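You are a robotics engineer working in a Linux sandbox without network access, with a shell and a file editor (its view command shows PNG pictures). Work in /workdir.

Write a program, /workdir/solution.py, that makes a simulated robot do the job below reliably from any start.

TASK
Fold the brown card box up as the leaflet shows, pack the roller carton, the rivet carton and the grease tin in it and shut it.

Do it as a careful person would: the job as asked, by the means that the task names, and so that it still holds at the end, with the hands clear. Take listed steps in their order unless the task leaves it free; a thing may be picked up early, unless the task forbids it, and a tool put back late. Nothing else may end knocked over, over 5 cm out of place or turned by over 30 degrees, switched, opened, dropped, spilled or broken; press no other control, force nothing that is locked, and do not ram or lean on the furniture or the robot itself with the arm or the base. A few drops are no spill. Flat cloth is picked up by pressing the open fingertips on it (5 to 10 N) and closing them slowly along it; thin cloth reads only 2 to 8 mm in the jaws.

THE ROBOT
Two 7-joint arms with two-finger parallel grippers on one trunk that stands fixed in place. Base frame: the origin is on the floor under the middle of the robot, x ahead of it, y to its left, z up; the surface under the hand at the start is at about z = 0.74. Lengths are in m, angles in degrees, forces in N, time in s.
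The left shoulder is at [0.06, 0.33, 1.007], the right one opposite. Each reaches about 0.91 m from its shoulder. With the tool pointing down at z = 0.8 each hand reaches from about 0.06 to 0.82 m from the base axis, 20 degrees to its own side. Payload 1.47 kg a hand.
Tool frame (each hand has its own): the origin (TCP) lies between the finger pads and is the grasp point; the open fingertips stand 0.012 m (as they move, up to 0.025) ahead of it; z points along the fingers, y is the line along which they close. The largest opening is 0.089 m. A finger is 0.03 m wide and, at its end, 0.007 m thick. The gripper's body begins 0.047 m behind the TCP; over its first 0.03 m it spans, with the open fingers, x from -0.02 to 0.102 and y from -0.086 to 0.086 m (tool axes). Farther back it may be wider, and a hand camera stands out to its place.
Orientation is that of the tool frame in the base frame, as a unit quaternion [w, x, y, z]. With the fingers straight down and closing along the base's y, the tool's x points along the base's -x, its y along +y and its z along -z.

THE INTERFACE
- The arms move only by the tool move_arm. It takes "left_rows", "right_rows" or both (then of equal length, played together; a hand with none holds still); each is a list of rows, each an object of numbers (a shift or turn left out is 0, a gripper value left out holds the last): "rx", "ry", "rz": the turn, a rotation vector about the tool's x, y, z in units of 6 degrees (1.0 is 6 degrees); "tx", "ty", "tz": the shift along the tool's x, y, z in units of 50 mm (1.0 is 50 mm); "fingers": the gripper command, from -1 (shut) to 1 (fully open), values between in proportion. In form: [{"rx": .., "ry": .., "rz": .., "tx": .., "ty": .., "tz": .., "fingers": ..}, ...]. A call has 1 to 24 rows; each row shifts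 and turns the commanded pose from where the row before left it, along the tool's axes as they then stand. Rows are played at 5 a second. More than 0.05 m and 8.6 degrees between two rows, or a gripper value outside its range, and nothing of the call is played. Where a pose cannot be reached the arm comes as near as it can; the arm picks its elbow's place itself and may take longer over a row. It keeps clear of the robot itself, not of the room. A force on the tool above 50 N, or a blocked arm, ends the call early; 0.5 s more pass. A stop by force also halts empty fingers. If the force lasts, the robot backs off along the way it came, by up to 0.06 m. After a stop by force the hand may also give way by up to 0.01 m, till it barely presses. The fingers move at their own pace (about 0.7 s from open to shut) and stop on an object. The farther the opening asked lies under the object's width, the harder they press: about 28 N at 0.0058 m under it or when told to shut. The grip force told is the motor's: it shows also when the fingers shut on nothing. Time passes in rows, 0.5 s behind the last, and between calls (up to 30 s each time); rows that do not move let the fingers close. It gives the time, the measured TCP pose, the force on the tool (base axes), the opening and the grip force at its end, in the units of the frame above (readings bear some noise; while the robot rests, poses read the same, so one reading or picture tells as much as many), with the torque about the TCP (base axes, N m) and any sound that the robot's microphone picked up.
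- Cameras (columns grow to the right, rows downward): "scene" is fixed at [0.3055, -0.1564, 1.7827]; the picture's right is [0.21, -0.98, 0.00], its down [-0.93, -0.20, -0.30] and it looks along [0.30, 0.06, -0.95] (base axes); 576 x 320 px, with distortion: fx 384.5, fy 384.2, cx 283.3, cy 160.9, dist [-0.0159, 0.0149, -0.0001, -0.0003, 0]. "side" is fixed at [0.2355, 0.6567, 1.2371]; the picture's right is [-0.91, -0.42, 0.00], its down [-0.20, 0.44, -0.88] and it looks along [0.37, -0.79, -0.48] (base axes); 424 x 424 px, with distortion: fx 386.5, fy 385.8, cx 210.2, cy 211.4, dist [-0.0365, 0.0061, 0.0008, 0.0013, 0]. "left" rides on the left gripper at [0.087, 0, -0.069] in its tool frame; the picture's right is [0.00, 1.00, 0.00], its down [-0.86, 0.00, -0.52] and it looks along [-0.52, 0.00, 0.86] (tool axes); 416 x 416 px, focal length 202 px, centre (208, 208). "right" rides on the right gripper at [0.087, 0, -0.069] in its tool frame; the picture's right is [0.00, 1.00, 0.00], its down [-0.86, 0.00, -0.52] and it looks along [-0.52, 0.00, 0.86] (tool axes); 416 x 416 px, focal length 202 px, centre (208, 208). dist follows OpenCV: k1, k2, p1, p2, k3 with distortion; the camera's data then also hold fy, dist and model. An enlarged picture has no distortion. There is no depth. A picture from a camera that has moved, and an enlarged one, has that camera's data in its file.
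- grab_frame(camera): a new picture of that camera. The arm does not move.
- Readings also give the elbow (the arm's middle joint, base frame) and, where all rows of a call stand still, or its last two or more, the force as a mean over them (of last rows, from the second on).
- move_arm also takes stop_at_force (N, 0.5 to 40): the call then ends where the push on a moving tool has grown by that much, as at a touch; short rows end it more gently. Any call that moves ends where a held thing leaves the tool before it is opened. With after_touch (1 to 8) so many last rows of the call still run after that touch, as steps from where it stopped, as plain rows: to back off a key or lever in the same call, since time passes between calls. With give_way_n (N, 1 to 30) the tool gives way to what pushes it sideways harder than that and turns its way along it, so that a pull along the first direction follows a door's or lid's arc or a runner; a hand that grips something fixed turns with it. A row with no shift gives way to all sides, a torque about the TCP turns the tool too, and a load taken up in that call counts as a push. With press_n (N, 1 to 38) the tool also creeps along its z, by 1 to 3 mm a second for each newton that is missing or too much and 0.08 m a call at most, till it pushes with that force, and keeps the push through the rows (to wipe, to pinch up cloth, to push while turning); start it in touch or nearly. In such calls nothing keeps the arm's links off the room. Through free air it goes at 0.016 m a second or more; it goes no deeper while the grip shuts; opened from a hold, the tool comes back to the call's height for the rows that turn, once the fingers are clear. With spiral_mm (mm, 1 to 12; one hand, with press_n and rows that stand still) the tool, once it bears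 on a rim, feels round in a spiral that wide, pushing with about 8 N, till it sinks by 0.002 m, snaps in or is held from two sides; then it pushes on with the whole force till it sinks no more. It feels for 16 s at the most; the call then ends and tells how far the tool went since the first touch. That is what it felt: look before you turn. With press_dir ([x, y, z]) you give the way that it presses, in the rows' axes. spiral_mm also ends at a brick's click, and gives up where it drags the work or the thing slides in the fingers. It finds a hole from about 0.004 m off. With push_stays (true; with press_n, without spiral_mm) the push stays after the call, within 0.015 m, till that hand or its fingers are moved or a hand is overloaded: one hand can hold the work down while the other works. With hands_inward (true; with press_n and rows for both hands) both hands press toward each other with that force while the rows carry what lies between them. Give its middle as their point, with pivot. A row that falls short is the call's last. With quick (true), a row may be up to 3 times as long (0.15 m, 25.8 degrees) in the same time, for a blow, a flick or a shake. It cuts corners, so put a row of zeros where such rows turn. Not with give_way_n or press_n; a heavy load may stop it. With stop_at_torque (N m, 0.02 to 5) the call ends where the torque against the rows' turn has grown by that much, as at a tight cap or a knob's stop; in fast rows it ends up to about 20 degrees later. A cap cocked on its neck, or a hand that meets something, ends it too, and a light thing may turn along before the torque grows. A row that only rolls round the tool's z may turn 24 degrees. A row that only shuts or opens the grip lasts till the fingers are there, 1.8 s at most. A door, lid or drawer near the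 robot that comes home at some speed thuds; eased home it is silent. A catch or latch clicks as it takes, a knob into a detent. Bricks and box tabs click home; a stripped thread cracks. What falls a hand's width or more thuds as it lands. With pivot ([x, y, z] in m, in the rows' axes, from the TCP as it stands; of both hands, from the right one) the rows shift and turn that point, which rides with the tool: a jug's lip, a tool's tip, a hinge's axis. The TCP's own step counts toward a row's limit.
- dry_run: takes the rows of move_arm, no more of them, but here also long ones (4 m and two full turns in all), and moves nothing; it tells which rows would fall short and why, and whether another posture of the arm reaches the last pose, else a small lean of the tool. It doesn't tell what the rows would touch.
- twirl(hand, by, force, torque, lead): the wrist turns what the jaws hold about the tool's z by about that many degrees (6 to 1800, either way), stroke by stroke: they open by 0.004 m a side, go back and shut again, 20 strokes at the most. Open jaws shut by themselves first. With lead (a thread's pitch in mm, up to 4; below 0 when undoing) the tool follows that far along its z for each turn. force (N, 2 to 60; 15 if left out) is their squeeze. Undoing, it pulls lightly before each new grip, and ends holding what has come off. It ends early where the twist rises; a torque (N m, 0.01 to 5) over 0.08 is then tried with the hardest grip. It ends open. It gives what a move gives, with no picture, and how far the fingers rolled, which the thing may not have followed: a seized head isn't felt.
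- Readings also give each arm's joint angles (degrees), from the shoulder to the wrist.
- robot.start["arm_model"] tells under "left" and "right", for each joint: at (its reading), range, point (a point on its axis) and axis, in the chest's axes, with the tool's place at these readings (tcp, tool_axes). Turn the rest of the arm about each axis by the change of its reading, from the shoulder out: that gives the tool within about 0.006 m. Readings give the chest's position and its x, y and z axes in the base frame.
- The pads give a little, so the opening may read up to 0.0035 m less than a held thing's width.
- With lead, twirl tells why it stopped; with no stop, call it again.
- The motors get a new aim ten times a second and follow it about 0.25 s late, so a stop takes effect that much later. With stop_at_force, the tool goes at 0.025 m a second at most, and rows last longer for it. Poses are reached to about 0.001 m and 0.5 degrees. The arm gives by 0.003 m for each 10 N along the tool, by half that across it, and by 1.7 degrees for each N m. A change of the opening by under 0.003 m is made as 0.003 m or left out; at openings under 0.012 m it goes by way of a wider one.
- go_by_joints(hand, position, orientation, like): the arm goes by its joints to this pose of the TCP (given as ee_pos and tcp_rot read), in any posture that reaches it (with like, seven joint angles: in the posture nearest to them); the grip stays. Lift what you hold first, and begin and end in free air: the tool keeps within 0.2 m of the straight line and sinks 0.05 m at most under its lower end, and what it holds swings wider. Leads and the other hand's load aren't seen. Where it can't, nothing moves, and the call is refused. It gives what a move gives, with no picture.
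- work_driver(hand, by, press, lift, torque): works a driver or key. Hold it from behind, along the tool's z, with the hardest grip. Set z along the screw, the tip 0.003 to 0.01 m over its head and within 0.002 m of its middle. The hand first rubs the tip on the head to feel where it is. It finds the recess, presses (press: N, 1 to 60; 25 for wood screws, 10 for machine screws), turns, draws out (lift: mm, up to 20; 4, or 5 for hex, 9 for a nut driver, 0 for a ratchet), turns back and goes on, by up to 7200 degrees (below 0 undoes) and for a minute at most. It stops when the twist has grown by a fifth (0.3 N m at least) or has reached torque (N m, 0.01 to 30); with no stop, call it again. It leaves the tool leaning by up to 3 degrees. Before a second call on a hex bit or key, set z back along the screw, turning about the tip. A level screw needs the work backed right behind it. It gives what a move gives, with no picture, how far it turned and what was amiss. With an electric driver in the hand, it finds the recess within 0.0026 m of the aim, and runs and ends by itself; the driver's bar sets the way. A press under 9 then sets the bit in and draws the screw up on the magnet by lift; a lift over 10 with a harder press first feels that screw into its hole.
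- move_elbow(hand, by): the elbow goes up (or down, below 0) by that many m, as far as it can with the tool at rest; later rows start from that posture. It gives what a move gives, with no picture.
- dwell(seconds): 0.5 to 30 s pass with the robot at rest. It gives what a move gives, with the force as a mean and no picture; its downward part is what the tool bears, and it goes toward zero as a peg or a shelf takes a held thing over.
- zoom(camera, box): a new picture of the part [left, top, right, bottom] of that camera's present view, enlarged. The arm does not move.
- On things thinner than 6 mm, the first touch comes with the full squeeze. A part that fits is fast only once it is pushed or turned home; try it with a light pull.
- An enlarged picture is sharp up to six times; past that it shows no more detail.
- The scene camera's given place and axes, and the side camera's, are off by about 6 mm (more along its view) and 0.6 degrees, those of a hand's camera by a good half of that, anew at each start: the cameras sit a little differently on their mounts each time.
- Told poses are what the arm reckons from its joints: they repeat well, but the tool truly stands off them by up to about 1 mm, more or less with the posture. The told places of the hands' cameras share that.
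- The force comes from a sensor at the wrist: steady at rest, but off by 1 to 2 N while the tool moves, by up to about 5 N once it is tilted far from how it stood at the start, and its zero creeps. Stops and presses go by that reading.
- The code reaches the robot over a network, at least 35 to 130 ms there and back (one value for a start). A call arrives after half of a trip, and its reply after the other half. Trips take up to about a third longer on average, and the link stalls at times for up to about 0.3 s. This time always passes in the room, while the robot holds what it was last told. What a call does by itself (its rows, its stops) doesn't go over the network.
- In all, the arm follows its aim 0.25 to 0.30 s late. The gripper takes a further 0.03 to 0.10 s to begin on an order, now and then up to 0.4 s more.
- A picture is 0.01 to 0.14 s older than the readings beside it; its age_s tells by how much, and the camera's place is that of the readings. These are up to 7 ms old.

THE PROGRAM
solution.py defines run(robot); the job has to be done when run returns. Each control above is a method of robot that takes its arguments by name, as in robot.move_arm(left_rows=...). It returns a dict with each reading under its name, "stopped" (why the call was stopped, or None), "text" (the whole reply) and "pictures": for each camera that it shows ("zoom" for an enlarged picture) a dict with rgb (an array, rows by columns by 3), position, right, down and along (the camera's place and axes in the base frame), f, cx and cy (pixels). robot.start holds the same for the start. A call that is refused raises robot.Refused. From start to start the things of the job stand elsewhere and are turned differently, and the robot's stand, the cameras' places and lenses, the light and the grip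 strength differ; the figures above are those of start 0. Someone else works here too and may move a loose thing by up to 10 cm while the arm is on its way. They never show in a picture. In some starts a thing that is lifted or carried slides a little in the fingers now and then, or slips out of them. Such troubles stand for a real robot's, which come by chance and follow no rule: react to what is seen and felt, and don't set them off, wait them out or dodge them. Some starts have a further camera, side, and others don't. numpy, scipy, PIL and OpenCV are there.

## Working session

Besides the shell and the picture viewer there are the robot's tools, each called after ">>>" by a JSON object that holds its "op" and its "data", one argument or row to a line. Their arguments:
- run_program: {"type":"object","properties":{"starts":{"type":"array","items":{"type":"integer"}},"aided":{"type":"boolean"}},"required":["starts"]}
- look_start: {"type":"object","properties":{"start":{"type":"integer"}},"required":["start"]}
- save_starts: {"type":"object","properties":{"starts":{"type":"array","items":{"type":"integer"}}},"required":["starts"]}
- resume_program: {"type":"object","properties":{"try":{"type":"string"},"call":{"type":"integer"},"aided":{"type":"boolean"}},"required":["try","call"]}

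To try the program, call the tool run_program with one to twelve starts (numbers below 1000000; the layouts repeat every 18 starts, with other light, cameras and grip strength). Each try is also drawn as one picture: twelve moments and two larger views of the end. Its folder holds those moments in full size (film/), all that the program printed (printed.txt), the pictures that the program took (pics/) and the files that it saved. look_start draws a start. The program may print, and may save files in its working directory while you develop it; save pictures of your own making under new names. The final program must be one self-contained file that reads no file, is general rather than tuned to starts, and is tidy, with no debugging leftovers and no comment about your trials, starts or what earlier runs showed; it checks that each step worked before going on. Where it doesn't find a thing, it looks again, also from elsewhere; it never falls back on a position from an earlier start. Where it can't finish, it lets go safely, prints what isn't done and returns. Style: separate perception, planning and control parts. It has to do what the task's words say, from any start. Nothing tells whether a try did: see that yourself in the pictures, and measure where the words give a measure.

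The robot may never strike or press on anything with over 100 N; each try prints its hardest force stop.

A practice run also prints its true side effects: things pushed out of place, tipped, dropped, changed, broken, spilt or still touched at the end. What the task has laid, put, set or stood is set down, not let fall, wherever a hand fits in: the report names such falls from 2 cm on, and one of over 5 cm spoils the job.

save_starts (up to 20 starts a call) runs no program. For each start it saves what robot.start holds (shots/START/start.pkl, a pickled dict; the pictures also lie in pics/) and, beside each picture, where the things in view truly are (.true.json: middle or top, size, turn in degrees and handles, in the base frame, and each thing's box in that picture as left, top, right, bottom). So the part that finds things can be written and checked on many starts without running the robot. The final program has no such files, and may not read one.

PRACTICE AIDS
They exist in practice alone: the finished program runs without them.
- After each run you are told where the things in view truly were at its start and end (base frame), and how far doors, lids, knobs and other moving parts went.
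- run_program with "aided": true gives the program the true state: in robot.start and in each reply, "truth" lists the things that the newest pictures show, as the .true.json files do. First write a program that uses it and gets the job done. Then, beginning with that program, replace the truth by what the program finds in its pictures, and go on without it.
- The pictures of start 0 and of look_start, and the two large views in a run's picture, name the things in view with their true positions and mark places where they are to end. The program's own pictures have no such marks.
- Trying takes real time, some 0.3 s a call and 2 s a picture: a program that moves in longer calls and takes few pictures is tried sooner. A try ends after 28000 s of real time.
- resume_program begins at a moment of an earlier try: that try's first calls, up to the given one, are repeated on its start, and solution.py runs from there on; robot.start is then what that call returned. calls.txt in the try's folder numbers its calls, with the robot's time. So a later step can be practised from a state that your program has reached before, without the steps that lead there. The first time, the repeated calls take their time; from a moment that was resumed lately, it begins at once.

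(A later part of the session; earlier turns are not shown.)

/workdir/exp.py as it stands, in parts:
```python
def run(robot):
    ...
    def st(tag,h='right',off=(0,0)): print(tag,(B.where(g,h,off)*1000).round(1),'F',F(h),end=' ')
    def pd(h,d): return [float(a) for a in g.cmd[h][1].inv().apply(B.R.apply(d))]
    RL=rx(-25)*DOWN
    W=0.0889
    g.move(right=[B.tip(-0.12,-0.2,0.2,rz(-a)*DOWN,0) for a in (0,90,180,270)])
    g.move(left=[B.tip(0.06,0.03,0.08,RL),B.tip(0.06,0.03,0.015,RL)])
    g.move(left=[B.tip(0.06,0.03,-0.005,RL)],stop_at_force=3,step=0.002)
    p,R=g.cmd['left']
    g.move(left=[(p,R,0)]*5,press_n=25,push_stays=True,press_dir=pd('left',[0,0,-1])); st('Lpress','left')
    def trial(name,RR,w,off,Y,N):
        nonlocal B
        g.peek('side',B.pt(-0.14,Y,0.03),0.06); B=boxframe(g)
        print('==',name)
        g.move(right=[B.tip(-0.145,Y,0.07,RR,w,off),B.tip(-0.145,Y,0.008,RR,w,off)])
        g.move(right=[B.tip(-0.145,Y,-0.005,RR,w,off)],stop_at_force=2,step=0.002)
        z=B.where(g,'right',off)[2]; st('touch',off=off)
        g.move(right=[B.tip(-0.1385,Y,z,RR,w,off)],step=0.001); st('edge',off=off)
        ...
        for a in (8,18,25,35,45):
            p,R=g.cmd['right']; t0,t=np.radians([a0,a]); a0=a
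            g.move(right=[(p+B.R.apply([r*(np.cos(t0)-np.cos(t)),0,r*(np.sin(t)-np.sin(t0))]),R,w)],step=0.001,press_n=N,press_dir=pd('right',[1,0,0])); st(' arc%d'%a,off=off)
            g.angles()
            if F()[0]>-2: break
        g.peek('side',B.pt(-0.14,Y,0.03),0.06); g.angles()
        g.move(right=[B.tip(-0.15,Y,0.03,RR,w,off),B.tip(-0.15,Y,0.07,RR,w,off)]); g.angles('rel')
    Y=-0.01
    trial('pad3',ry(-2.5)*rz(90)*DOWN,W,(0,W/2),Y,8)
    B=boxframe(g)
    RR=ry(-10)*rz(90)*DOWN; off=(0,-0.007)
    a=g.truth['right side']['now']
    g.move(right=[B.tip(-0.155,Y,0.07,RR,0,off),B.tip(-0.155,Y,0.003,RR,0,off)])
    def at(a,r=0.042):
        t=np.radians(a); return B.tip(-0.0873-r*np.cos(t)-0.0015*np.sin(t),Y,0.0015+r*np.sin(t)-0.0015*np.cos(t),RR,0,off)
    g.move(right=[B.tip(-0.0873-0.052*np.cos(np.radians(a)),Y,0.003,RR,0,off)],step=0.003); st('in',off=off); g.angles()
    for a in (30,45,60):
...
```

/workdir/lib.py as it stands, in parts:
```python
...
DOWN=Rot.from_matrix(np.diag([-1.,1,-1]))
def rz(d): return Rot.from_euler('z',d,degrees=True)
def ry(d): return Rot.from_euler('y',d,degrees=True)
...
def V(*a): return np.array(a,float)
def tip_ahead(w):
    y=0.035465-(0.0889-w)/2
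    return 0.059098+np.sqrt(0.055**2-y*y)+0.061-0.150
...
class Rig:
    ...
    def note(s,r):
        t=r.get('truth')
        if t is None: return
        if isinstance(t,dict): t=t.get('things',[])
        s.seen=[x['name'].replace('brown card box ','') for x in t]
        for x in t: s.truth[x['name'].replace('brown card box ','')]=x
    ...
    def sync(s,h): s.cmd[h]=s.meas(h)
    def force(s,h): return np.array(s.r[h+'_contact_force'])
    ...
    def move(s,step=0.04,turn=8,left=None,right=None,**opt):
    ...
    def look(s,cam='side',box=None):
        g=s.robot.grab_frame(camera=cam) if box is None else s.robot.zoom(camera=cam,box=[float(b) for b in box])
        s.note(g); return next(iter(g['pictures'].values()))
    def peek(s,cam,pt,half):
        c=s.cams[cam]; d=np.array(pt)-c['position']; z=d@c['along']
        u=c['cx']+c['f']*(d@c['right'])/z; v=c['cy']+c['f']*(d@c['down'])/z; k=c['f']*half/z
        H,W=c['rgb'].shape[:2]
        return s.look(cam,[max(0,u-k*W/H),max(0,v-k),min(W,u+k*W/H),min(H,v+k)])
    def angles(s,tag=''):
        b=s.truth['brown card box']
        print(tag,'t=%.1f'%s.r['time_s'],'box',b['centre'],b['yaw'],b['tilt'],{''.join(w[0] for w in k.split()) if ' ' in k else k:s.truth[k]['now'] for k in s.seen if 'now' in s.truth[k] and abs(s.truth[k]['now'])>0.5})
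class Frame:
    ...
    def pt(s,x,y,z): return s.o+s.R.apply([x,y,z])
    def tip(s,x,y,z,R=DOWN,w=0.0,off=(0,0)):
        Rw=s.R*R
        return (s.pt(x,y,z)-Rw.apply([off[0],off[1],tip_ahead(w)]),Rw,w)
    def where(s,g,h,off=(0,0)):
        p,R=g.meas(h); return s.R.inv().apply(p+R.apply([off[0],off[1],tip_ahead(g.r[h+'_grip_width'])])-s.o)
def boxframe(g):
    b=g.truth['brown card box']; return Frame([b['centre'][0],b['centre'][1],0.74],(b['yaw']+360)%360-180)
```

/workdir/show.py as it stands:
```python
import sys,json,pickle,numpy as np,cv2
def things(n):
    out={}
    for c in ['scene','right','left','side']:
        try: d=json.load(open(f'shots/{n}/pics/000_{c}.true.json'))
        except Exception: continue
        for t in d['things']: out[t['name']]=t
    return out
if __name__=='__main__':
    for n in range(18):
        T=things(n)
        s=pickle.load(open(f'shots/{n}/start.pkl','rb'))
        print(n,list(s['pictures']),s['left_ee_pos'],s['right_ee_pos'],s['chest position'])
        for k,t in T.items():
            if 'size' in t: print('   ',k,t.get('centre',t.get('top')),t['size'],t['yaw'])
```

>>> {"op": "run_program", "data": {
  "starts": [0],
  "aided": true
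}}

```text
start 0: the program ran to its end; ended at 95 s after 33 calls; force stops 0; side effects: kitbox is still touched; picture: runs/007_start0/film.png
truly, at the start (base frame, m): brown card box middle [0.591, -0.059, 0.741], turned -176.0 degrees; roller carton middle [0.48, 0.193, 0.75], turned 129.0 degrees; brown card box inside top [0.591, -0.061, 0.743], turned -176.0 degrees; rivet carton middle [0.772, 0.164, 0.748], turned 171.0 degrees; grease tin middle [0.692, -0.465, 0.748], turned -8.0 degrees; brown card box right back ear middle [0.487, -0.185, 0.741], turned to 0.0 degrees (shut 90.0, open 0.0); brown card box right front ear middle [0.469, 0.05, 0.741], turned to -0.0 degrees (shut 90.0, open 0.0); brown card box inner wall middle [0.577, 0.118, 0.741], turned to -0.0 degrees (shut 90.0, open 0.0); brown card box right side middle [0.478, -0.068, 0.741], turned to 0.0 degrees (shut 90.0, open 0.0); brown card box wall top middle [0.58, 0.089, 0.741], turned to -0.0 degrees (shut 90.0, open 0.0); brown card box front wall middle [0.582, 0.059, 0.741], turned to -0.0 degrees (shut 90.0, open 0.0); brown card box right lid wing middle [0.506, -0.301, 0.741], turned to 0.0 degrees (shut 90.0, open 0.0); brown card box back wall middle [0.599, -0.177, 0.741], turned to -0.0 degrees (shut 90.0, open 0.0); brown card box lid middle [0.608, -0.29, 0.741], turned to 0.0 degrees (shut 90.0, open 0.0); brown card box left front ear middle [0.695, 0.066, 0.741], turned to -0.0 degrees (shut 90.0, open 0.0); brown card box left back ear middle [0.712, -0.168, 0.741], turned to 0.0 degrees (shut 90.0, open 0.0)
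truly, at the end (base frame, m): brown card box middle [0.598, -0.062, 0.741], turned -176.0 degrees; roller carton middle [0.48, 0.193, 0.75], turned 129.0 degrees; brown card box inside top [0.598, -0.064, 0.743], turned -176.0 degrees; rivet carton middle [0.772, 0.164, 0.748], turned 171.0 degrees; grease tin middle [0.692, -0.465, 0.748], turned -8.0 degrees; brown card box right side middle [0.485, -0.071, 0.741], turned to 0.0 degrees (shut 90.0, open 0.0); brown card box left side middle [0.711, -0.054, 0.742], turned to 0.1 degrees (shut 90.0, open 0.0); brown card box left front ear middle [0.702, 0.064, 0.742], turned to 0.0 degrees (shut 90.0, open 0.0); brown card box front wall middle [0.589, 0.056, 0.742], turned to 0.0 degrees (shut 90.0, open 0.0); brown card box wall top middle [0.587, 0.086, 0.742], turned to -0.0 degrees (shut 90.0, open 0.0); brown card box right back ear middle [0.494, -0.188, 0.742], turned to 0.0 degrees (shut 90.0, open 0.0); brown card box right front ear middle [0.477, 0.047, 0.742], turned to -0.0 degrees (shut 90.0, open 0.0); brown card box inner wall middle [0.585, 0.115, 0.742], turned to -0.0 degrees (shut 90.0, open 0.0); brown card box back wall middle [0.607, -0.18, 0.741], turned to 0.0 degrees (shut 90.0, open 0.0); brown card box left back ear middle [0.72, -0.171, 0.742], turned to 0.0 degrees (shut 90.0, open 0.0); leaflet middle [0.832, -0.14, 0.887], turned -90.0 degrees
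truly, parts that move: brown card box right back ear turns from 90 (shut) to 0 (open) degrees: 0 at the start, 0 to 0.1 on the way, 0 at the end; brown card box right front ear turns from 90 (shut) to 0 (open) degrees: -0 at the start, -0 to -0 on the way, -0 at the end; brown card box inner wall turns from 90 (shut) to 0 (open) degrees: -0 at the start, -0 to -0 on the way, -0 at the end; brown card box right side turns from 90 (shut) to 0 (open) degrees: 0 at the start, 0 to 12.1 on the way, 0 at the end; brown card box wall top turns from 90 (shut) to 0 (open) degrees: -0 at the start, -0 to -0 on the way, -0 at the end; brown card box front wall turns from 90 (shut) to 0 (open) degrees: -0 at the start, -0 to -0 on the way, 0 at the end; brown card box right lid wing turns from 90 (shut) to 0 (open) degrees: 0 at the start, 0 to 0 on the way, -0 at the end; brown card box back wall turns from 90 (shut) to 0 (open) degrees: -0 at the start, -0 to -0 on the way, 0 at the end
Lpress [63.7 27.5  3.5] F [-7.5  5.9 24.1] == pad3
touch [-146.8  -10.8   -0.1] F [0.  0.3 0. ] edge [-139.5   -9.5   -0.1] F [-2.7  0.3  2.2] pre [-138.1   -9.5   -0.1] F [-6.5 -0.2  2.5] 
 arc8 [-136.3  -10.2    3.8] F [-7.  -0.6 -1.1]  t=26.4 box [0.597, -0.062, 0.741] -176.0 0 {'rs': 4.1}
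 arc18 [-134.   -11.1   10.9] F [-7.1 -0.4 -2. ]  t=29.0 box [0.598, -0.062, 0.741] -176.0 0 {'rs': 12.1}
 arc25 [-113.3   -9.    21.5] F [-0.4  0.6 -0.2]  t=31.1 box [0.598, -0.062, 0.741] -176.0 0 {}
 t=31.1 box [0.598, -0.062, 0.741] -176.0 0 {}
rel t=32.2 box [0.598, -0.062, 0.741] -176.0 0 {}
in [-138.9  -10.7    2.6] F [0.2 0.5 0. ]  t=35.5 box [0.598, -0.062, 0.741] -176.0 0 {}
a30 [-131.2  -10.8   17.5] F [ 0.3  0.9 -0.3]  t=37.4 box [0.598, -0.062, 0.741] -176.0 0 {}
a45 [-122.9  -10.3   28.3] F [ 0.   0.7 -0.1]  t=39.1 box [0.598, -0.062, 0.741] -176.0 0 {}
a60 [-112.7  -10.4   36.5] F [ 0.4  0.4 -0.1]  t=40.8 box [0.598, -0.062, 0.741] -176.0 0 {}
a75 [-99.9 -10.4  40.8] F [0.1 0.5 0.1]  t=42.5 box [0.598, -0.062, 0.741] -176.0 0 {}
a90 [-89.1 -10.6  43.4] F [ 0.1  0.3 -0.2]  t=43.9 box [0.598, -0.062, 0.741] -176.0 0 {}
   back [-113.1   -9.7   34.3] F [0.4 0.8 0.2]  t=45.7 box [0.598, -0.062, 0.741] -176.0 0 {}
a100 [-82.5 -10.2  42.2] F [0.3 0.3 0. ]  t=48.6 box [0.598, -0.062, 0.741] -176.0 0 {}
   back [-106.3   -9.9   37.9] F [0.6 0.5 0.3]  t=50.4 box [0.598, -0.062, 0.741] -176.0 0 {}
a110 [-75.  -10.6  39.7] F [-0.   1.   0.2]  t=53.3 box [0.598, -0.062, 0.741] -176.0 0 {}
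   back [-100.   -10.1   40.6] F [ 0.6  0.7 -0.1]  t=55.1 box [0.598, -0.062, 0.741] -176.0 0 {}
a120 [-67.8 -10.1  37.4] F [ 0.2  1.  -0.2]  t=58.0 box [0.598, -0.062, 0.741] -176.0 0 {}
   back [-92.4 -10.4  42.2] F [ 0.1  0.7 -0.2]  t=59.8 box [0.598, -0.062, 0.741] -176.0 0 {}
a135 [-59.1 -10.1  30.8] F [0.5 0.3 0.2]  t=62.9 box [0.598, -0.062, 0.741] -176.0 0 {}
   back [-82.3 -10.4  42. ] F [ 0.1  0.7 -0.2]  t=64.7 box [0.598, -0.062, 0.741] -176.0 0 {}
rel t=95.4 box [0.598, -0.062, 0.741] -176.0 0 {}
```

```bash
cd /workdir; python3 - <<'E'
s=open('exp.py').read()
s=s.replace("trial('pad3',ry(-2.5)*rz(90)*DOWN,W,(0,W/2),Y,8)","trial('outer',ry(3)*rz(90)*DOWN,0,(0,-0.007),Y,16)\n    if g.truth['right side']['now']<5: return")
s=s.replace("press_n=25","press_n=30").replace("-0.1385","-0.140")
open('exp.py','w').write(s)
E
cat lib.py exp.py > solution.py
```

```text
(no output)
```

>>> {"op": "run_program", "data": {
  "starts": [0],
  "aided": true
}}

```text
start 0: the program ran to its end; ended at 101 s after 35 calls; force stops 0; side effects: kitbox is still touched; kitbox right side is still touched; picture: runs/008_start0/film.png
truly, at the start (base frame, m): brown card box middle [0.591, -0.059, 0.741], turned -176.0 degrees; roller carton middle [0.48, 0.193, 0.75], turned 129.0 degrees; brown card box inside top [0.591, -0.061, 0.743], turned -176.0 degrees; rivet carton middle [0.772, 0.164, 0.748], turned 171.0 degrees; grease tin middle [0.692, -0.465, 0.748], turned -8.0 degrees; brown card box right back ear middle [0.487, -0.185, 0.741], turned to 0.0 degrees (shut 90.0, open 0.0); brown card box right front ear middle [0.469, 0.05, 0.741], turned to -0.0 degrees (shut 90.0, open 0.0); brown card box inner wall middle [0.577, 0.118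, 0.741], turned to -0.0 degrees (shut 90.0, open 0.0); brown card box right side middle [0.478, -0.068, 0.741], turned to 0.0 degrees (shut 90.0, open 0.0); brown card box wall top middle [0.58, 0.089, 0.741], turned to -0.0 degrees (shut 90.0, open 0.0); brown card box front wall middle [0.582, 0.059, 0.741], turned to -0.0 degrees (shut 90.0, open 0.0); brown card box right lid wing middle [0.506, -0.301, 0.741], turned to 0.0 degrees (shut 90.0, open 0.0); brown card box back wall middle [0.599, -0.177, 0.741], turned to -0.0 degrees (shut 90.0, open 0.0); brown card box lid middle [0.608, -0.29, 0.741], turned to 0.0 degrees (shut 90.0, open 0.0); brown card box left front ear middle [0.695, 0.066, 0.741], turned to -0.0 degrees (shut 90.0, open 0.0); brown card box left back ear middle [0.712, -0.168, 0.741], turned to 0.0 degrees (shut 90.0, open 0.0)
truly, at the end (base frame, m): brown card box middle [0.605, -0.062, 0.741], turned -175.0 degrees; roller carton middle [0.48, 0.193, 0.75], turned 129.0 degrees; brown card box inside top [0.605, -0.064, 0.743], turned -175.0 degrees; rivet carton middle [0.772, 0.164, 0.748], turned 171.0 degrees; grease tin middle [0.692, -0.465, 0.748], turned -8.0 degrees; brown card box right side middle [0.527, -0.069, 0.767], turned to 107.1 degrees (shut 90.0, open 0.0); brown card box left side middle [0.718, -0.052, 0.742], turned to 0.2 degrees (shut 90.0, open 0.0); brown card box left front ear middle [0.708, 0.065, 0.742], turned to 0.1 degrees (shut 90.0, open 0.0); brown card box front wall middle [0.595, 0.056, 0.742], turned to 0.0 degrees (shut 90.0, open 0.0); brown card box right back ear middle [0.537, -0.186, 0.767], turned to -0.5 degrees (shut 90.0, open 0.0); brown card box wall top middle [0.592, 0.086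, 0.742], turned to -0.0 degrees (shut 90.0, open 0.0); brown card box right front ear middle [0.516, 0.048, 0.767], turned to -0.5 degrees (shut 90.0, open 0.0); brown card box inner wall middle [0.59, 0.115, 0.742], turned to -0.0 degrees (shut 90.0, open 0.0); brown card box back wall middle [0.615, -0.18, 0.741], turned to 0.1 degrees (shut 90.0, open 0.0); brown card box left back ear middle [0.728, -0.169, 0.742], turned to 0.1 degrees (shut 90.0, open 0.0); leaflet middle [0.832, -0.14, 0.887], turned -90.0 degrees
truly, parts that move: brown card box right back ear turns from 90 (shut) to 0 (open) degrees: 0 at the start, -0.5 to 0.1 on the way, -0.5 at the end; brown card box right front ear turns from 90 (shut) to 0 (open) degrees: -0 at the start, -0.6 to -0 on the way, -0.5 at the end; brown card box inner wall turns from 90 (shut) to 0 (open) degrees: -0 at the start, -0 to -0 on the way, -0 at the end; brown card box right side turns from 90 (shut) to 0 (open) degrees: 0 at the start, 0 to 134.4 on the way, 107.1 at the end; brown card box wall top turns from 90 (shut) to 0 (open) degrees: -0 at the start, -0 to -0 on the way, -0 at the end; brown card box front wall turns from 90 (shut) to 0 (open) degrees: -0 at the start, -0 to -0 on the way, 0 at the end; brown card box right lid wing turns from 90 (shut) to 0 (open) degrees: 0 at the start, 0 to 0 on the way, -0 at the end; brown card box back wall turns from 90 (shut) to 0 (open) degrees: -0 at the start, -0 to 0.1 on the way, 0.1 at the end
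Lpress [64.9 26.7  3.4] F [-6.9  5.3 26.7] == outer
touch [-146.9  -10.2   -0.4] F [-0.1  0.3 -0.2] edge [-139.5  -10.1   -0.3] F [-0.3  0.4 -0.3] pre [-134.7  -10.3   -0.6] F [-12.7  -2.1   6.3] 
 arc8 [-130.1  -11.6    1.9] F [-14.2  -2.1  -0.1]  t=26.1 box [0.603, -0.062, 0.741] -176.0 0 {'rs': 2.7}
 arc18 [-127.4  -12.    10.8] F [-15.2  -2.2  -0.5]  t=28.7 box [0.604, -0.062, 0.741] -175.0 0 {'rs': 12.9}
 arc25 [-124.9  -12.    17.5] F [-15.8  -2.2   0.7]  t=30.8 box [0.604, -0.062, 0.741] -175.0 0 {'rs': 20.3}
 arc35 [-120.   -12.    27.2] F [-14.4  -2.7   3.7]  t=33.4 box [0.604, -0.062, 0.741] -175.0 0 {'rs': 32.3}
 arc45 [-112.3  -11.6   36.3] F [-13.9  -3.7   7.5]  t=36.1 box [0.604, -0.062, 0.741] -175.0 0 {'rs': 45.1}
 t=36.1 box [0.604, -0.062, 0.741] -175.0 0 {'rs': 45.2}
rel t=37.4 box [0.604, -0.062, 0.741] -175.0 0 {'rs': 17.9}
in [-140.7   -9.     1.6] F [-20.9  -3.4   9. ]  t=40.9 box [0.605, -0.062, 0.741] -175.0 0 {'rs': 17.4}
a30 [-128.9   -8.    16.5] F [-10.8   0.8   3.9]  t=42.7 box [0.606, -0.062, 0.741] -175.0 0 {'rs': 40.5}
a45 [-118.9   -8.    26. ] F [-3.7  2.1 -1.6]  t=44.4 box [0.606, -0.062, 0.741] -175.0 0 {'rs': 55.6}
a60 [-107.1   -8.6   34.3] F [-2.9  0.5 -2. ]  t=46.0 box [0.606, -0.062, 0.741] -175.0 0 {'rs': 70.6}
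a75 [-95.4  -8.9  39.3] F [-3.1  0.9 -2.5]  t=47.6 box [0.606, -0.062, 0.741] -175.0 0 {'rs': 84.6}
a90 [-84.6  -9.   41.4] F [-3.6  0.5 -1.4]  t=49.1 box [0.606, -0.062, 0.741] -175.0 0 {'rs': 97.2}
   back [-106.1   -9.    35.3] F [-0.7  0.7 -0.2]  t=50.9 box [0.606, -0.062, 0.741] -175.0 0 {'rs': 72.0}
a100 [-76.3  -9.6  41.6] F [-3.3  0.3 -0.6]  t=53.8 box [0.606, -0.062, 0.741] -175.0 0 {'rs': 106.5}
   back [-100.1   -9.1   38.7] F [-0.7 -0.1 -0.2]  t=55.8 box [0.606, -0.062, 0.741] -175.0 0 {'rs': 79.0}
a110 [-68.1  -8.6  42.5] F [-2.1  0.8  0.8]  t=58.6 box [0.606, -0.062, 0.741] -175.0 0 {'rs': 112.2}
   back [-91.2  -8.5  45.6] F [-1.1  0.6  5.1]  t=60.5 box [0.606, -0.062, 0.741] -175.0 0 {'rs': 86.2}
a120 [-62.1  -8.6  39.5] F [-2.7  1.2  1.1]  t=63.3 box [0.606, -0.062, 0.741] -175.0 0 {'rs': 120.7}
   back [-84.1  -8.7  45.4] F [-0.7  1.   3.1]  t=65.2 box [0.606, -0.062, 0.741] -175.0 0 {'rs': 95.2}
a135 [-54.3  -9.2  32.5] F [-4.3  0.6  1.1]  t=68.2 box [0.606, -0.062, 0.741] -175.0 0 {'rs': 134.4}
   back [-74.6  -9.3  43.6] F [-0.6  1.1  2.1]  t=70.0 box [0.606, -0.062, 0.741] -175.0 0 {'rs': 106.8, 'rfe': -0.6}
rel t=100.7 box [0.605, -0.062, 0.741] -175.0 0 {'rs': 107.1}
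```

```bash
cd /workdir
cat > geo.py <<'E'
from show import *
from scipy.optimize import least_squares
acc={}
for n in range(18):
    T=things(n); b=T['brown card box']; y0=np.radians((b['yaw']+360)%360-180); c=np.array(b['centre'][:2])
    # refine the yaw from parts on the middle line
    pts=[np.array(T['brown card box '+k][f][:2]) for k in('lid','back wall','front wall','wall top','inner wall','tuck','lid flap') if 'brown card box '+k in T for f in('centre','pivot')]+[c]
    P=np.array(pts); m=P.mean(0); u=np.linalg.svd(P-m)[2][0]; u*=np.sign(u[1]); yaw=np.arctan2(-u[0],u[1])
    R=np.array([[np.cos(yaw),np.sin(yaw)],[-np.sin(yaw),np.cos(yaw)]])
    for k,t in T.items():
        if k.startswith('brown'):
            for f in('centre','pivot','top','handles'):
                if f in t:
                    p=t[f][0] if f=='handles' else t[f]
                    acc.setdefault((k[15:],f),[]).append(R@(np.array(p[:2])-c))
for k in sorted(acc): print(k,(np.mean(acc[k],0)*1000).round(1),len(acc[k]))
E
python3 geo.py
cat > ortho.py <<'E'
import json,cv2,numpy as np
def load(f):
    c={k:(np.array(v) if isinstance(v,list) else v) for k,v in json.load(open(f[:-4]+'.json')).items()}; c['rgb']=cv2.imread(f)[:,:,::-1]; return c
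def project(c,P):
    d=P-c['position']; z=d@c['along']; x=d@c['right']/z; y=d@c['down']/z
    if 'dist' in c:
        k1,k2,p1,p2,k3=c['dist']; r=x*x+y*y; s=1+k1*r+k2*r*r+k3*r**3
        x,y=x*s+2*p1*x*y+p2*(r+2*x*x),y*s+p1*(r+2*y*y)+2*p2*x*y
    return np.stack([c['cx']+c['f']*x,c['cy']+c.get('fy',c['f'])*y],-1)
def ortho(c,o,yaw,xr,yr,res,z):
    X,Y=np.meshgrid(np.arange(xr[1],xr[0],-res),np.arange(yr[1],yr[0],-res),indexing='ij')
    a=np.radians(yaw); P=np.stack([o[0]+X*np.cos(a)-Y*np.sin(a),o[1]+X*np.sin(a)+Y*np.cos(a),X*0+z],-1)
    uv=project(c,P).astype(np.float32)
    return cv2.remap(np.ascontiguousarray(c['rgb']),uv[...,0]-0.5,uv[...,1]-0.5,cv2.INTER_CUBIC)
if __name__=='__main__':
    ims=[ortho(load(f'runs/002_start0/pics/{k}_zoom.png'),(0.591,-0.059),4.1,(-0.16,0.16),(-0.39,0.23),0.0004,0.743) for k in('017','018')]
    M=ims[1].copy(); j=int((0.23+0.1)/0.0004); M[:,j:]=ims[0][:,j:]
    M=np.ascontiguousarray(M[:,:,::-1])
    for x in range(-150,151,50):
        for y in range(-350,201,50):
            u=int((230-y)/0.4);v=int((160-x)/0.4); cv2.drawMarker(M,(u,v),(0,0,255),0,8,1)
            if x==-150: cv2.putText(M,str(y),(u-15,v+18),0,0.5,(0,0,255),1)
            if y==200: cv2.putText(M,str(x),(u-55,v+5),0,0.5,(0,0,255),1)
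    cv2.imwrite('v/a.png',M)
E
python3 ortho.py
```

```text
('', 'centre') [0. 0.] 18
('back wall', 'centre') [ 1.000e-01 -1.182e+02] 18
('back wall', 'pivot') [  0.  -91.7] 18
('front wall', 'centre') [1.000e-01 1.183e+02] 12
('front wall', 'pivot') [-0.  91.7] 12
('inner wall', 'centre') [1.000e-01 1.775e+02] 14
('inner wall', 'handles') [  0.  195.6] 14
('inner wall', 'pivot') [1.000e-01 1.512e+02] 14
('inside', 'top') [ 0.2 -1.7] 18
('left back ear', 'centre') [ 113.1 -117.6] 9
('left back ear', 'handles') [ 102.5 -140.3] 9
('left back ear', 'pivot') [113.9 -88.5] 9
('left front ear', 'centre') [113.1 117.3] 6
('left front ear', 'handles') [102.4 140.2] 6
('left front ear', 'pivot') [114.   88.2] 6
('left lid wing', 'centre') [ 102.9 -234.8] 13
('left lid wing', 'handles') [ 119. -247.] 13
('left lid wing', 'pivot') [  82.  -231.3] 13
('left side', 'centre') [113.5  -0.3] 4
('left side', 'pivot') [87.2 -0.1] 4
('lid', 'centre') [ 1.000e-01 -2.313e+02] 18
('lid', 'pivot') [ 1.000e-01 -1.446e+02] 18
('lid flap', 'centre') [ 1.000e-01 -3.396e+02] 15
('lid flap', 'handles') [-1.000e-01 -3.547e+02] 15
('lid flap', 'pivot') [ 1.000e-01 -3.175e+02] 15
('right back ear', 'centre') [-112.9 -117.7] 17
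('right back ear', 'handles') [-108.7 -140.1] 17
('right back ear', 'pivot') [-113.6  -88.3] 17
('right front ear', 'centre') [-112.9  117.7] 18
('right front ear', 'handles') [-108.7  140.2] 18
('right front ear', 'pivot') [-113.6   88.4] 18
('right lid wing', 'centre') [-102.8 -234.7] 18
('right lid wing', 'handles') [-119.  -247.1] 18
('right lid wing', 'pivot') [ -82.  -231.3] 18
('right side', 'centre') [-1.13e+02 -1.00e-01] 14
('right side', 'pivot') [-86.4  -0.1] 14
('wall top', 'centre') [  0.2 148.1] 14
('wall top', 'pivot') [1.000e-01 1.446e+02] 14
```

View /workdir/v/a.png

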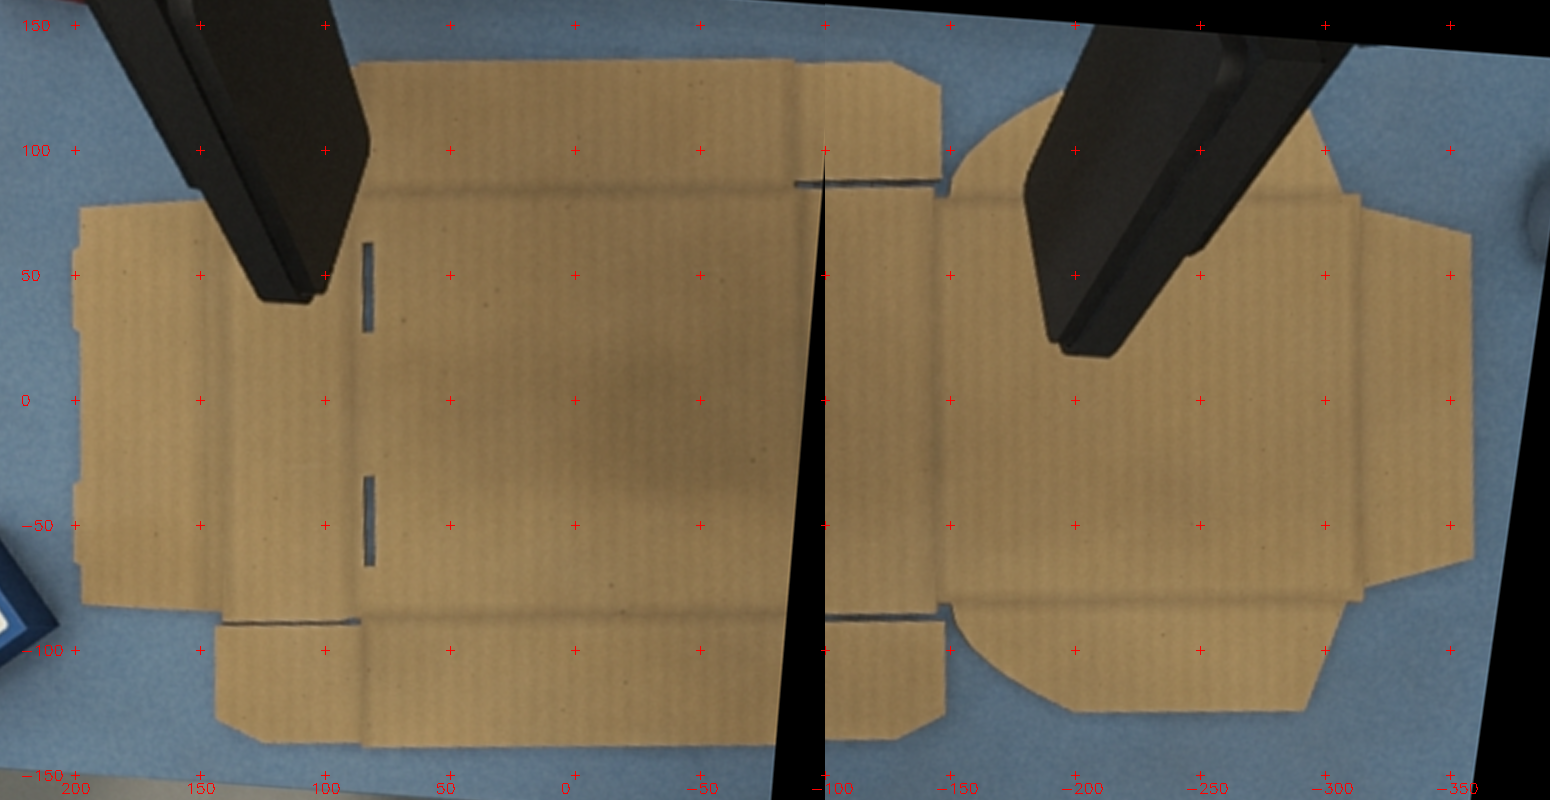

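```bash
cd /workdir
cat >> lib.py <<'E'
Z=V(0,0,1); X=V(1,0,0); Y=V(0,1,0)
def tool(yaw,lean=None,deg=0):
    R=rz(yaw)*DOWN
    return R if lean is None else Rot.from_rotvec(np.cross(Z,lean)*np.radians(deg))*R
class Job:
    def __init__(s,robot):
        s.robot=robot; s.g=Rig(robot); s.g.cams={c:s.g.look(c) for c in('scene','side')}; s.frame()
    def frame(s): s.B=boxframe(s.g)
    def see(s,tag,pt=(0,0,0.03),half=0.16,cam='side'):
        s.g.peek(cam,s.B.pt(*pt),half); s.frame(); s.g.angles(tag)
    def F(s,h): return s.B.R.inv().apply(s.g.force(h)).round(1)
    def st(s,tag,h,off=(0,0)):
        print(tag,h[0],(s.B.where(s.g,h,off)*1000).round(1),'F',s.F(h),end=' '); s.g.angles()
    def pd(s,h,d): return [float(a) for a in s.g.cmd[h][1].inv().apply(s.B.R.apply(d))]
    def go(s,h,pts,R,w=0.0,off=(0,0),**o): return s.g.move(**{h:[s.B.tip(*p,R,w,off) for p in pts]},**o)
    def shift(s,h,d,sync=True,w=None,**o):
        p,R=s.g.cmd[h]; s.g.move(**{h:[(p+s.B.R.apply(d),R,w)]},**o)
        if sync: s.g.sync(h)
    def up(s,h,z=0.1):
        s.shift(h,V(0,0,max(0.0,z-s.B.where(s.g,h)[2])))
    def turn(s,h,yaw):
        # roll about the tool's axis to this yaw, the way that keeps the last joint in range
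        p,R=s.g.cmd[h]; x=(s.B.R.inv()*R).apply(X); now=np.degrees(np.arctan2(-x[1],-x[0]))
        j=s.g.r[h+'_joint angles'][6]; sg=1 if h=='left' else -1
        d=(yaw-now+180)%360-180; d=min((d,d-360,d+360),key=lambda d:abs(j+sg*d))
        if abs(d)>30:
            n=int(np.ceil(abs(d)/23)); s.g.move(**{h:[(p,R*rz(-d*i/n),None) for i in range(1,n+1)]},turn=24)
    def hold(s,h,x,y,R,n=25,w=0.0):
        s.go(h,[(x,y,0.09),(x,y,0.014)],R,w)
        s.go(h,[(x,y,-0.005)],R,w,stop_at_force=3,step=0.002)
        s.g.move(**{h:[s.g.cmd[h]+(None,)]*5},press_n=n,push_stays=True,press_dir=s.pd(h,-Z)); s.st('hold',h); s.frame()
    def lead(s,R,d): return (0,0.007*np.sign(R.apply(Y)@d))
    def crack(s,h,H,o,r,yaw,N,segs=((0,20,0),(20,40,25),(40,56,42)),gap=0.006):
        R=tool(yaw,-o,3); off=s.lead(R,-o); E=H+o*(r+gap)
        s.go(h,[E+Z*0.09,E+Z*0.008],R,0,off)
        s.go(h,[E-Z*0.005],R,0,off,stop_at_force=2,step=0.002)
        z=s.B.where(s.g,h,off)[2]
        s.go(h,[H+o*(r+0.0005)+Z*z],R,0,off,step=0.002)
        s.g.move(**{h:[s.g.cmd[h]+(None,)]*4},press_n=N,press_dir=s.pd(h,-o)); s.st('pre',h,off)
        rad=lambda a:o*np.cos(np.radians(a))+Z*np.sin(np.radians(a))
        for a0,a1,ad in segs:
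            p,Rc=s.g.cmd[h]; n=min(24,int(np.radians(a1-a0)*r/0.0012)+1)
            s.g.move(**{h:[(p+s.B.R.apply(r*(rad(a0+(a1-a0)*i/n)-rad(a0))),Rc,None) for i in range(1,n+1)]},press_n=N,press_dir=s.pd(h,-rad(ad))); s.st(' crack%d'%a1,h,off)
        s.shift(h,o*0.035+Z*0.005,step=0.01); s.frame(); s.g.angles('cracked')
    def sweep(s,h,H,o,r,yaw,a0,a1,lean=25,start=0.062,back=True):
        R=tool(yaw,o,lean); off=s.lead(R,-o)
        def at(a,r=r):
            t=np.radians(a); return H+Z*0.0015+r*(o*np.cos(t)+Z*np.sin(t))+0.0015*(o*np.sin(t)-Z*np.cos(t))
        P=at(a0); S=H+o*start+Z*P[2]
        s.go(h,[S],R,0,off,step=0.01)
        s.go(h,[at(a) for a in np.linspace(a0,a1,int((a1-a0)/6)+1)],R,0,off,step=0.005); s.st('swept',h,off)
        if back:
            s.go(h,[at(a1-15),at(a1-30),at(a1-45),at(a1-45)+o*0.01+Z*0.05],R,0,off,step=0.01); s.frame(); s.g.angles('back')
    def ear(s,h,sx,sy,yaw,a1,z=0.03,r=0.036):
        R=tool(yaw); H=V(sx*0.0866,sy*0.0883,z)
        def at(a):
            t=np.radians(a); u=V(-sx*np.sin(t),sy*np.cos(t),0); n=V(sx*np.cos(t),sy*np.sin(t),0)
            sup=max(0.007*abs(n[0])+0.0155*abs(n[1]),0.0125*abs(n[0])+0.008*abs(n[1]))
            return H+u*r+n*(sup+0.0015)
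        s.go(h,[at(-15)+Z*0.06,at(-15)],R)
        s.go(h,[at(a) for a in np.linspace(-15,a1,18)],R,step=0.01); s.st('ear',h)
        s.go(h,[at(a1-20),at(a1-42),at(a1-42)+Z*0.06],R,step=0.02); s.g.angles('back')
E
cat > exp.py <<'E'
def run(robot):
    j=Job(robot); g=j.g
    j.turn('right',90); j.turn('left',-90)
    j.go('right',[(-0.12,-0.15,0.15)],tool(90))
    j.hold('left',0.05,0.02,tool(-90,Y,25),28)
    H=V(-0.0866,0.0,0)
    j.crack('right',H,-X,0.053,90,15)
    j.sweep('right',H,-X,0.042,90,18,116)
    j.see('near')
    j.go('right',[(-0.1,-0.15,0.12)],tool(90))
    j.up('left'); j.frame()
    j.hold('left',-0.045,0.02,tool(-90,Y,25),28)
    j.go('right',[(0.13,-0.15,0.12)],tool(90))
    j.see('far0')
    H=V(0.0866,0.0,0)
    j.crack('right',H,X,0.053,90,15)
    j.sweep('right',H,X,0.042,90,18,116,lean=15)
    j.see('far')
E
cat lib.py exp.py > solution.py
```

```text
(no output)
```

>>> {"op": "run_program", "data": {
  "starts": [0],
  "aided": true
}}

```text
start 0: the program ran to its end; ended at 81 s after 40 calls; force stops 0; side effects: kitbox is still touched; picture: runs/009_start0/film.png
truly, at the start (base frame, m): brown card box middle [0.591, -0.059, 0.741], turned -176.0 degrees; roller carton middle [0.48, 0.193, 0.75], turned 129.0 degrees; brown card box inside top [0.591, -0.061, 0.743], turned -176.0 degrees; rivet carton middle [0.772, 0.164, 0.748], turned 171.0 degrees; grease tin middle [0.692, -0.465, 0.748], turned -8.0 degrees; brown card box right back ear middle [0.487, -0.185, 0.741], turned to 0.0 degrees (shut 90.0, open 0.0); brown card box right front ear middle [0.469, 0.05, 0.741], turned to -0.0 degrees (shut 90.0, open 0.0); brown card box inner wall middle [0.577, 0.118, 0.741], turned to -0.0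 degrees (shut 90.0, open 0.0); brown card box right side middle [0.478, -0.068, 0.741], turned to 0.0 degrees (shut 90.0, open 0.0); brown card box wall top middle [0.58, 0.089, 0.741], turned to -0.0 degrees (shut 90.0, open 0.0); brown card box front wall middle [0.582, 0.059, 0.741], turned to -0.0 degrees (shut 90.0, open 0.0); brown card box right lid wing middle [0.506, -0.301, 0.741], turned to 0.0 degrees (shut 90.0, open 0.0); brown card box back wall middle [0.599, -0.177, 0.741], turned to -0.0 degrees (shut 90.0, open 0.0); brown card box lid middle [0.608, -0.29, 0.741], turned to 0.0 degrees (shut 90.0, open 0.0); brown card box left front ear middle [0.695, 0.066, 0.741], turned to -0.0 degrees (shut 90.0, open 0.0); brown card box left back ear middle [0.712, -0.168, 0.741], turned to 0.0 degrees (shut 90.0, open 0.0)
truly, at the end (base frame, m): brown card box middle [0.601, -0.063, 0.741], turned -175.0 degrees; roller carton middle [0.48, 0.193, 0.75], turned 129.0 degrees; brown card box inside top [0.601, -0.065, 0.743], turned -175.0 degrees; rivet carton middle [0.772, 0.164, 0.748], turned 171.0 degrees; grease tin middle [0.692, -0.465, 0.748], turned -8.0 degrees; brown card box right side middle [0.5, -0.073, 0.764], turned to 56.0 degrees (shut 90.0, open 0.0); brown card box front wall middle [0.59, 0.055, 0.742], turned to 0.0 degrees (shut 90.0, open 0.0); brown card box right front ear middle [0.489, 0.044, 0.763], turned to -0.0 degrees (shut 90.0, open 0.0); brown card box wall top middle [0.587, 0.084, 0.742], turned to -0.0 degrees (shut 90.0, open 0.0); brown card box inner wall middle [0.585, 0.114, 0.742], turned to -0.0 degrees (shut 90.0, open 0.0); brown card box back wall middle [0.612, -0.181, 0.741], turned to 0.1 degrees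 (shut 90.0, open 0.0); brown card box right back ear middle [0.511, -0.19, 0.763], turned to 0.2 degrees (shut 90.0, open 0.0); brown card box left side middle [0.714, -0.053, 0.742], turned to 0.1 degrees (shut 90.0, open 0.0); brown card box left front ear middle [0.703, 0.064, 0.742], turned to 0.0 degrees (shut 90.0, open 0.0); leaflet middle [0.832, -0.14, 0.887], turned -90.0 degrees; brown card box left back ear middle [0.725, -0.17, 0.742], turned to 0.1 degrees (shut 90.0, open 0.0)
truly, parts that move: brown card box right back ear turns from 90 (shut) to 0 (open) degrees: 0 at the start, 0 to 0.2 on the way, 0.2 at the end; brown card box right front ear turns from 90 (shut) to 0 (open) degrees: -0 at the start, -0 to -0 on the way, -0 at the end; brown card box inner wall turns from 90 (shut) to 0 (open) degrees: -0 at the start, -0 to -0 on the way, -0 at the end; brown card box right side turns from 90 (shut) to 0 (open) degrees: 0 at the start, 0 to 113.1 on the way, 56 at the end; brown card box wall top turns from 90 (shut) to 0 (open) degrees: -0 at the start, -0 to -0 on the way, -0 at the end; brown card box front wall turns from 90 (shut) to 0 (open) degrees: -0 at the start, -0 to -0 on the way, 0 at the end; brown card box right lid wing turns from 90 (shut) to 0 (open) degrees: 0 at the start, 0 to 0 on the way, 0 at the end; brown card box back wall turns from 90 (shut) to 0 (open) degrees: -0 at the start, -0 to 0.1 on the way, 0.1 at the end
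605, -0.061, 0.741] -175.0 0 {'rs': 38.8}
 crack56 r [-98.9  -1.   45.6] F [-10.1  -3.9  10.2]  t=32.0 box [0.605, -0.061, 0.741] -176.0 0 {'rs': 61.9}
cracked t=33.6 box [0.605, -0.061, 0.741] -176.0 0 {'rs': 27.6}
swept r [-70.   -0.3  40.6] F [-3.8  0.6 -0.6]  t=40.1 box [0.605, -0.061, 0.741] -175.0 0 {'rs': 113.1}
back t=43.1 box [0.605, -0.061, 0.741] -175.0 0 {'rs': 56.3}
near t=43.1 box [0.605, -0.061, 0.741] -175.0 0 {'rs': 56.3}
hold l [-42.8  18.6   8.7] F [-8.6  7.5 29.5]  t=51.8 box [0.599, -0.062, 0.741] -175.0 0 {'rs': 56.1}
far0 t=54.4 box [0.6, -0.062, 0.741] -175.0 0 {'rs': 56.0}
   >> 56.0 right hand out of reach, approached as far as the arm can: row 3 (row 3: the arm is stretched; short by 0.008 m and 0.0 degrees)
   >> 63.7 right hand out of reach, approached as far as the arm can: row 21 (row 21: the arm is stretched; short by 0.003 m and 0.0 degrees)
   >> 66.0 right hand out of reach, approached as far as the arm can: row 8 (row 8: the arm is stretched; short by 0.003 m and 0.0 degrees)
pre r [116.7 -47.6 139.4] F [ 0.3  0.5 -0.4]  t=67.5 box [0.601, -0.063, 0.741] -175.0 0 {'rs': 56.0}
   >> 68.5 right hand out of reach, approached as far as the arm can: row 2 (row 2: joint 4 at its end (1 is at the shoulder); short by 0.0 m and 0.0 degrees)
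 crack20 r [111.8 -47.7 141.5] F [ 0.8  0.2 -0.5]  t=68.5 box [0.601, -0.063, 0.741] -175.0 0 {'rs': 56.0}
   >> 69.4 right hand out of reach, approached as far as the arm can: row 1 (row 1: joint 4 at its end (1 is at the shoulder); short by 0.001 m and 0.0 degrees)
 crack40 r [111.4 -47.6 141.7] F [ 0.5  0.7 -0.3]  t=69.4 box [0.601, -0.063, 0.741] -175.0 0 {'rs': 56.0}
   >> 70.4 right hand out of reach, approached as far as the arm can: row 1 (row 1: joint 4 at its end (1 is at the shoulder); short by 0.001 m and 0.0 degrees)
 crack56 r [111.3 -46.6 142. ] F [-0.   0.8  0.1]  t=70.4 box [0.601, -0.063, 0.741] -175.0 0 {'rs': 56.0}
   >> 71.8 right hand out of reach, approached as far as the arm can: row 3 (row 3: the arm is stretched; short by 0.006 m and 0.0 degrees)
cracked t=71.8 box [0.601, -0.063, 0.741] -175.0 0 {'rs': 56.0}
   >> 72.9 right hand out of reach, approached as far as the arm can: row 1 (row 1: the arm is stretched; short by 0.007 m and 1.0 degrees)
swept r [ 44.7 -45.3 143.7] F [-0.   0.6 -0.1]  t=77.7 box [0.601, -0.063, 0.741] -175.0 0 {'rs': 56.0}
back t=80.8 box [0.601, -0.063, 0.741] -175.0 0 {'rs': 56.0}
far t=80.8 box [0.601, -0.063, 0.741] -175.0 0 {'rs': 56.0}
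```

```bash
cd /workdir; grep -n '43\.[0-9] s\|40\.[0-9] s' runs/009_start0/calls.txt; cat > exp.py <<'E'
def run(robot):
    j=Job(robot); g=j.g; h='right'
    j.see('start')
    H=V(-0.0866,0.0,0); o=-X
    def fold(a1,wait=0,r=0.040):
        R=tool(90,o,20 if a1<125 else 10); off=j.lead(R,-o)
        def at(a,r=r):
            t=np.radians(a); return H+Z*0.0015+r*(o*np.cos(t)+Z*np.sin(t))+0.0015*(o*np.sin(t)-Z*np.cos(t))
        j.go(h,[at(30)+o*0.015+Z*0.05,at(30)+o*0.015],R,0,off,step=0.02)
        j.go(h,[at(a) for a in np.linspace(30,a1,20)],R,0,off,step=0.008); j.st('peak',h,off)
        if wait:
            g.r=robot.dwell(seconds=wait); g.note(g.r); j.st(' waited',h,off)
        j.go(h,[at(a) for a in np.linspace(a1,40,10)]+[at(40)+o*0.02],R,0,off,step=0.02); j.frame(); g.angles('   rest')
    fold(116); fold(116); fold(116,25); fold(140); fold(160); fold(175); fold(181,10)
    g.r=robot.dwell(seconds=30); g.note(g.r); j.see('later')
E
cat lib.py exp.py > solution.py
```

```text
18:18 40.1 s move_arm
19:19 43.1 s move_arm
20:20 43.2 s zoom
```

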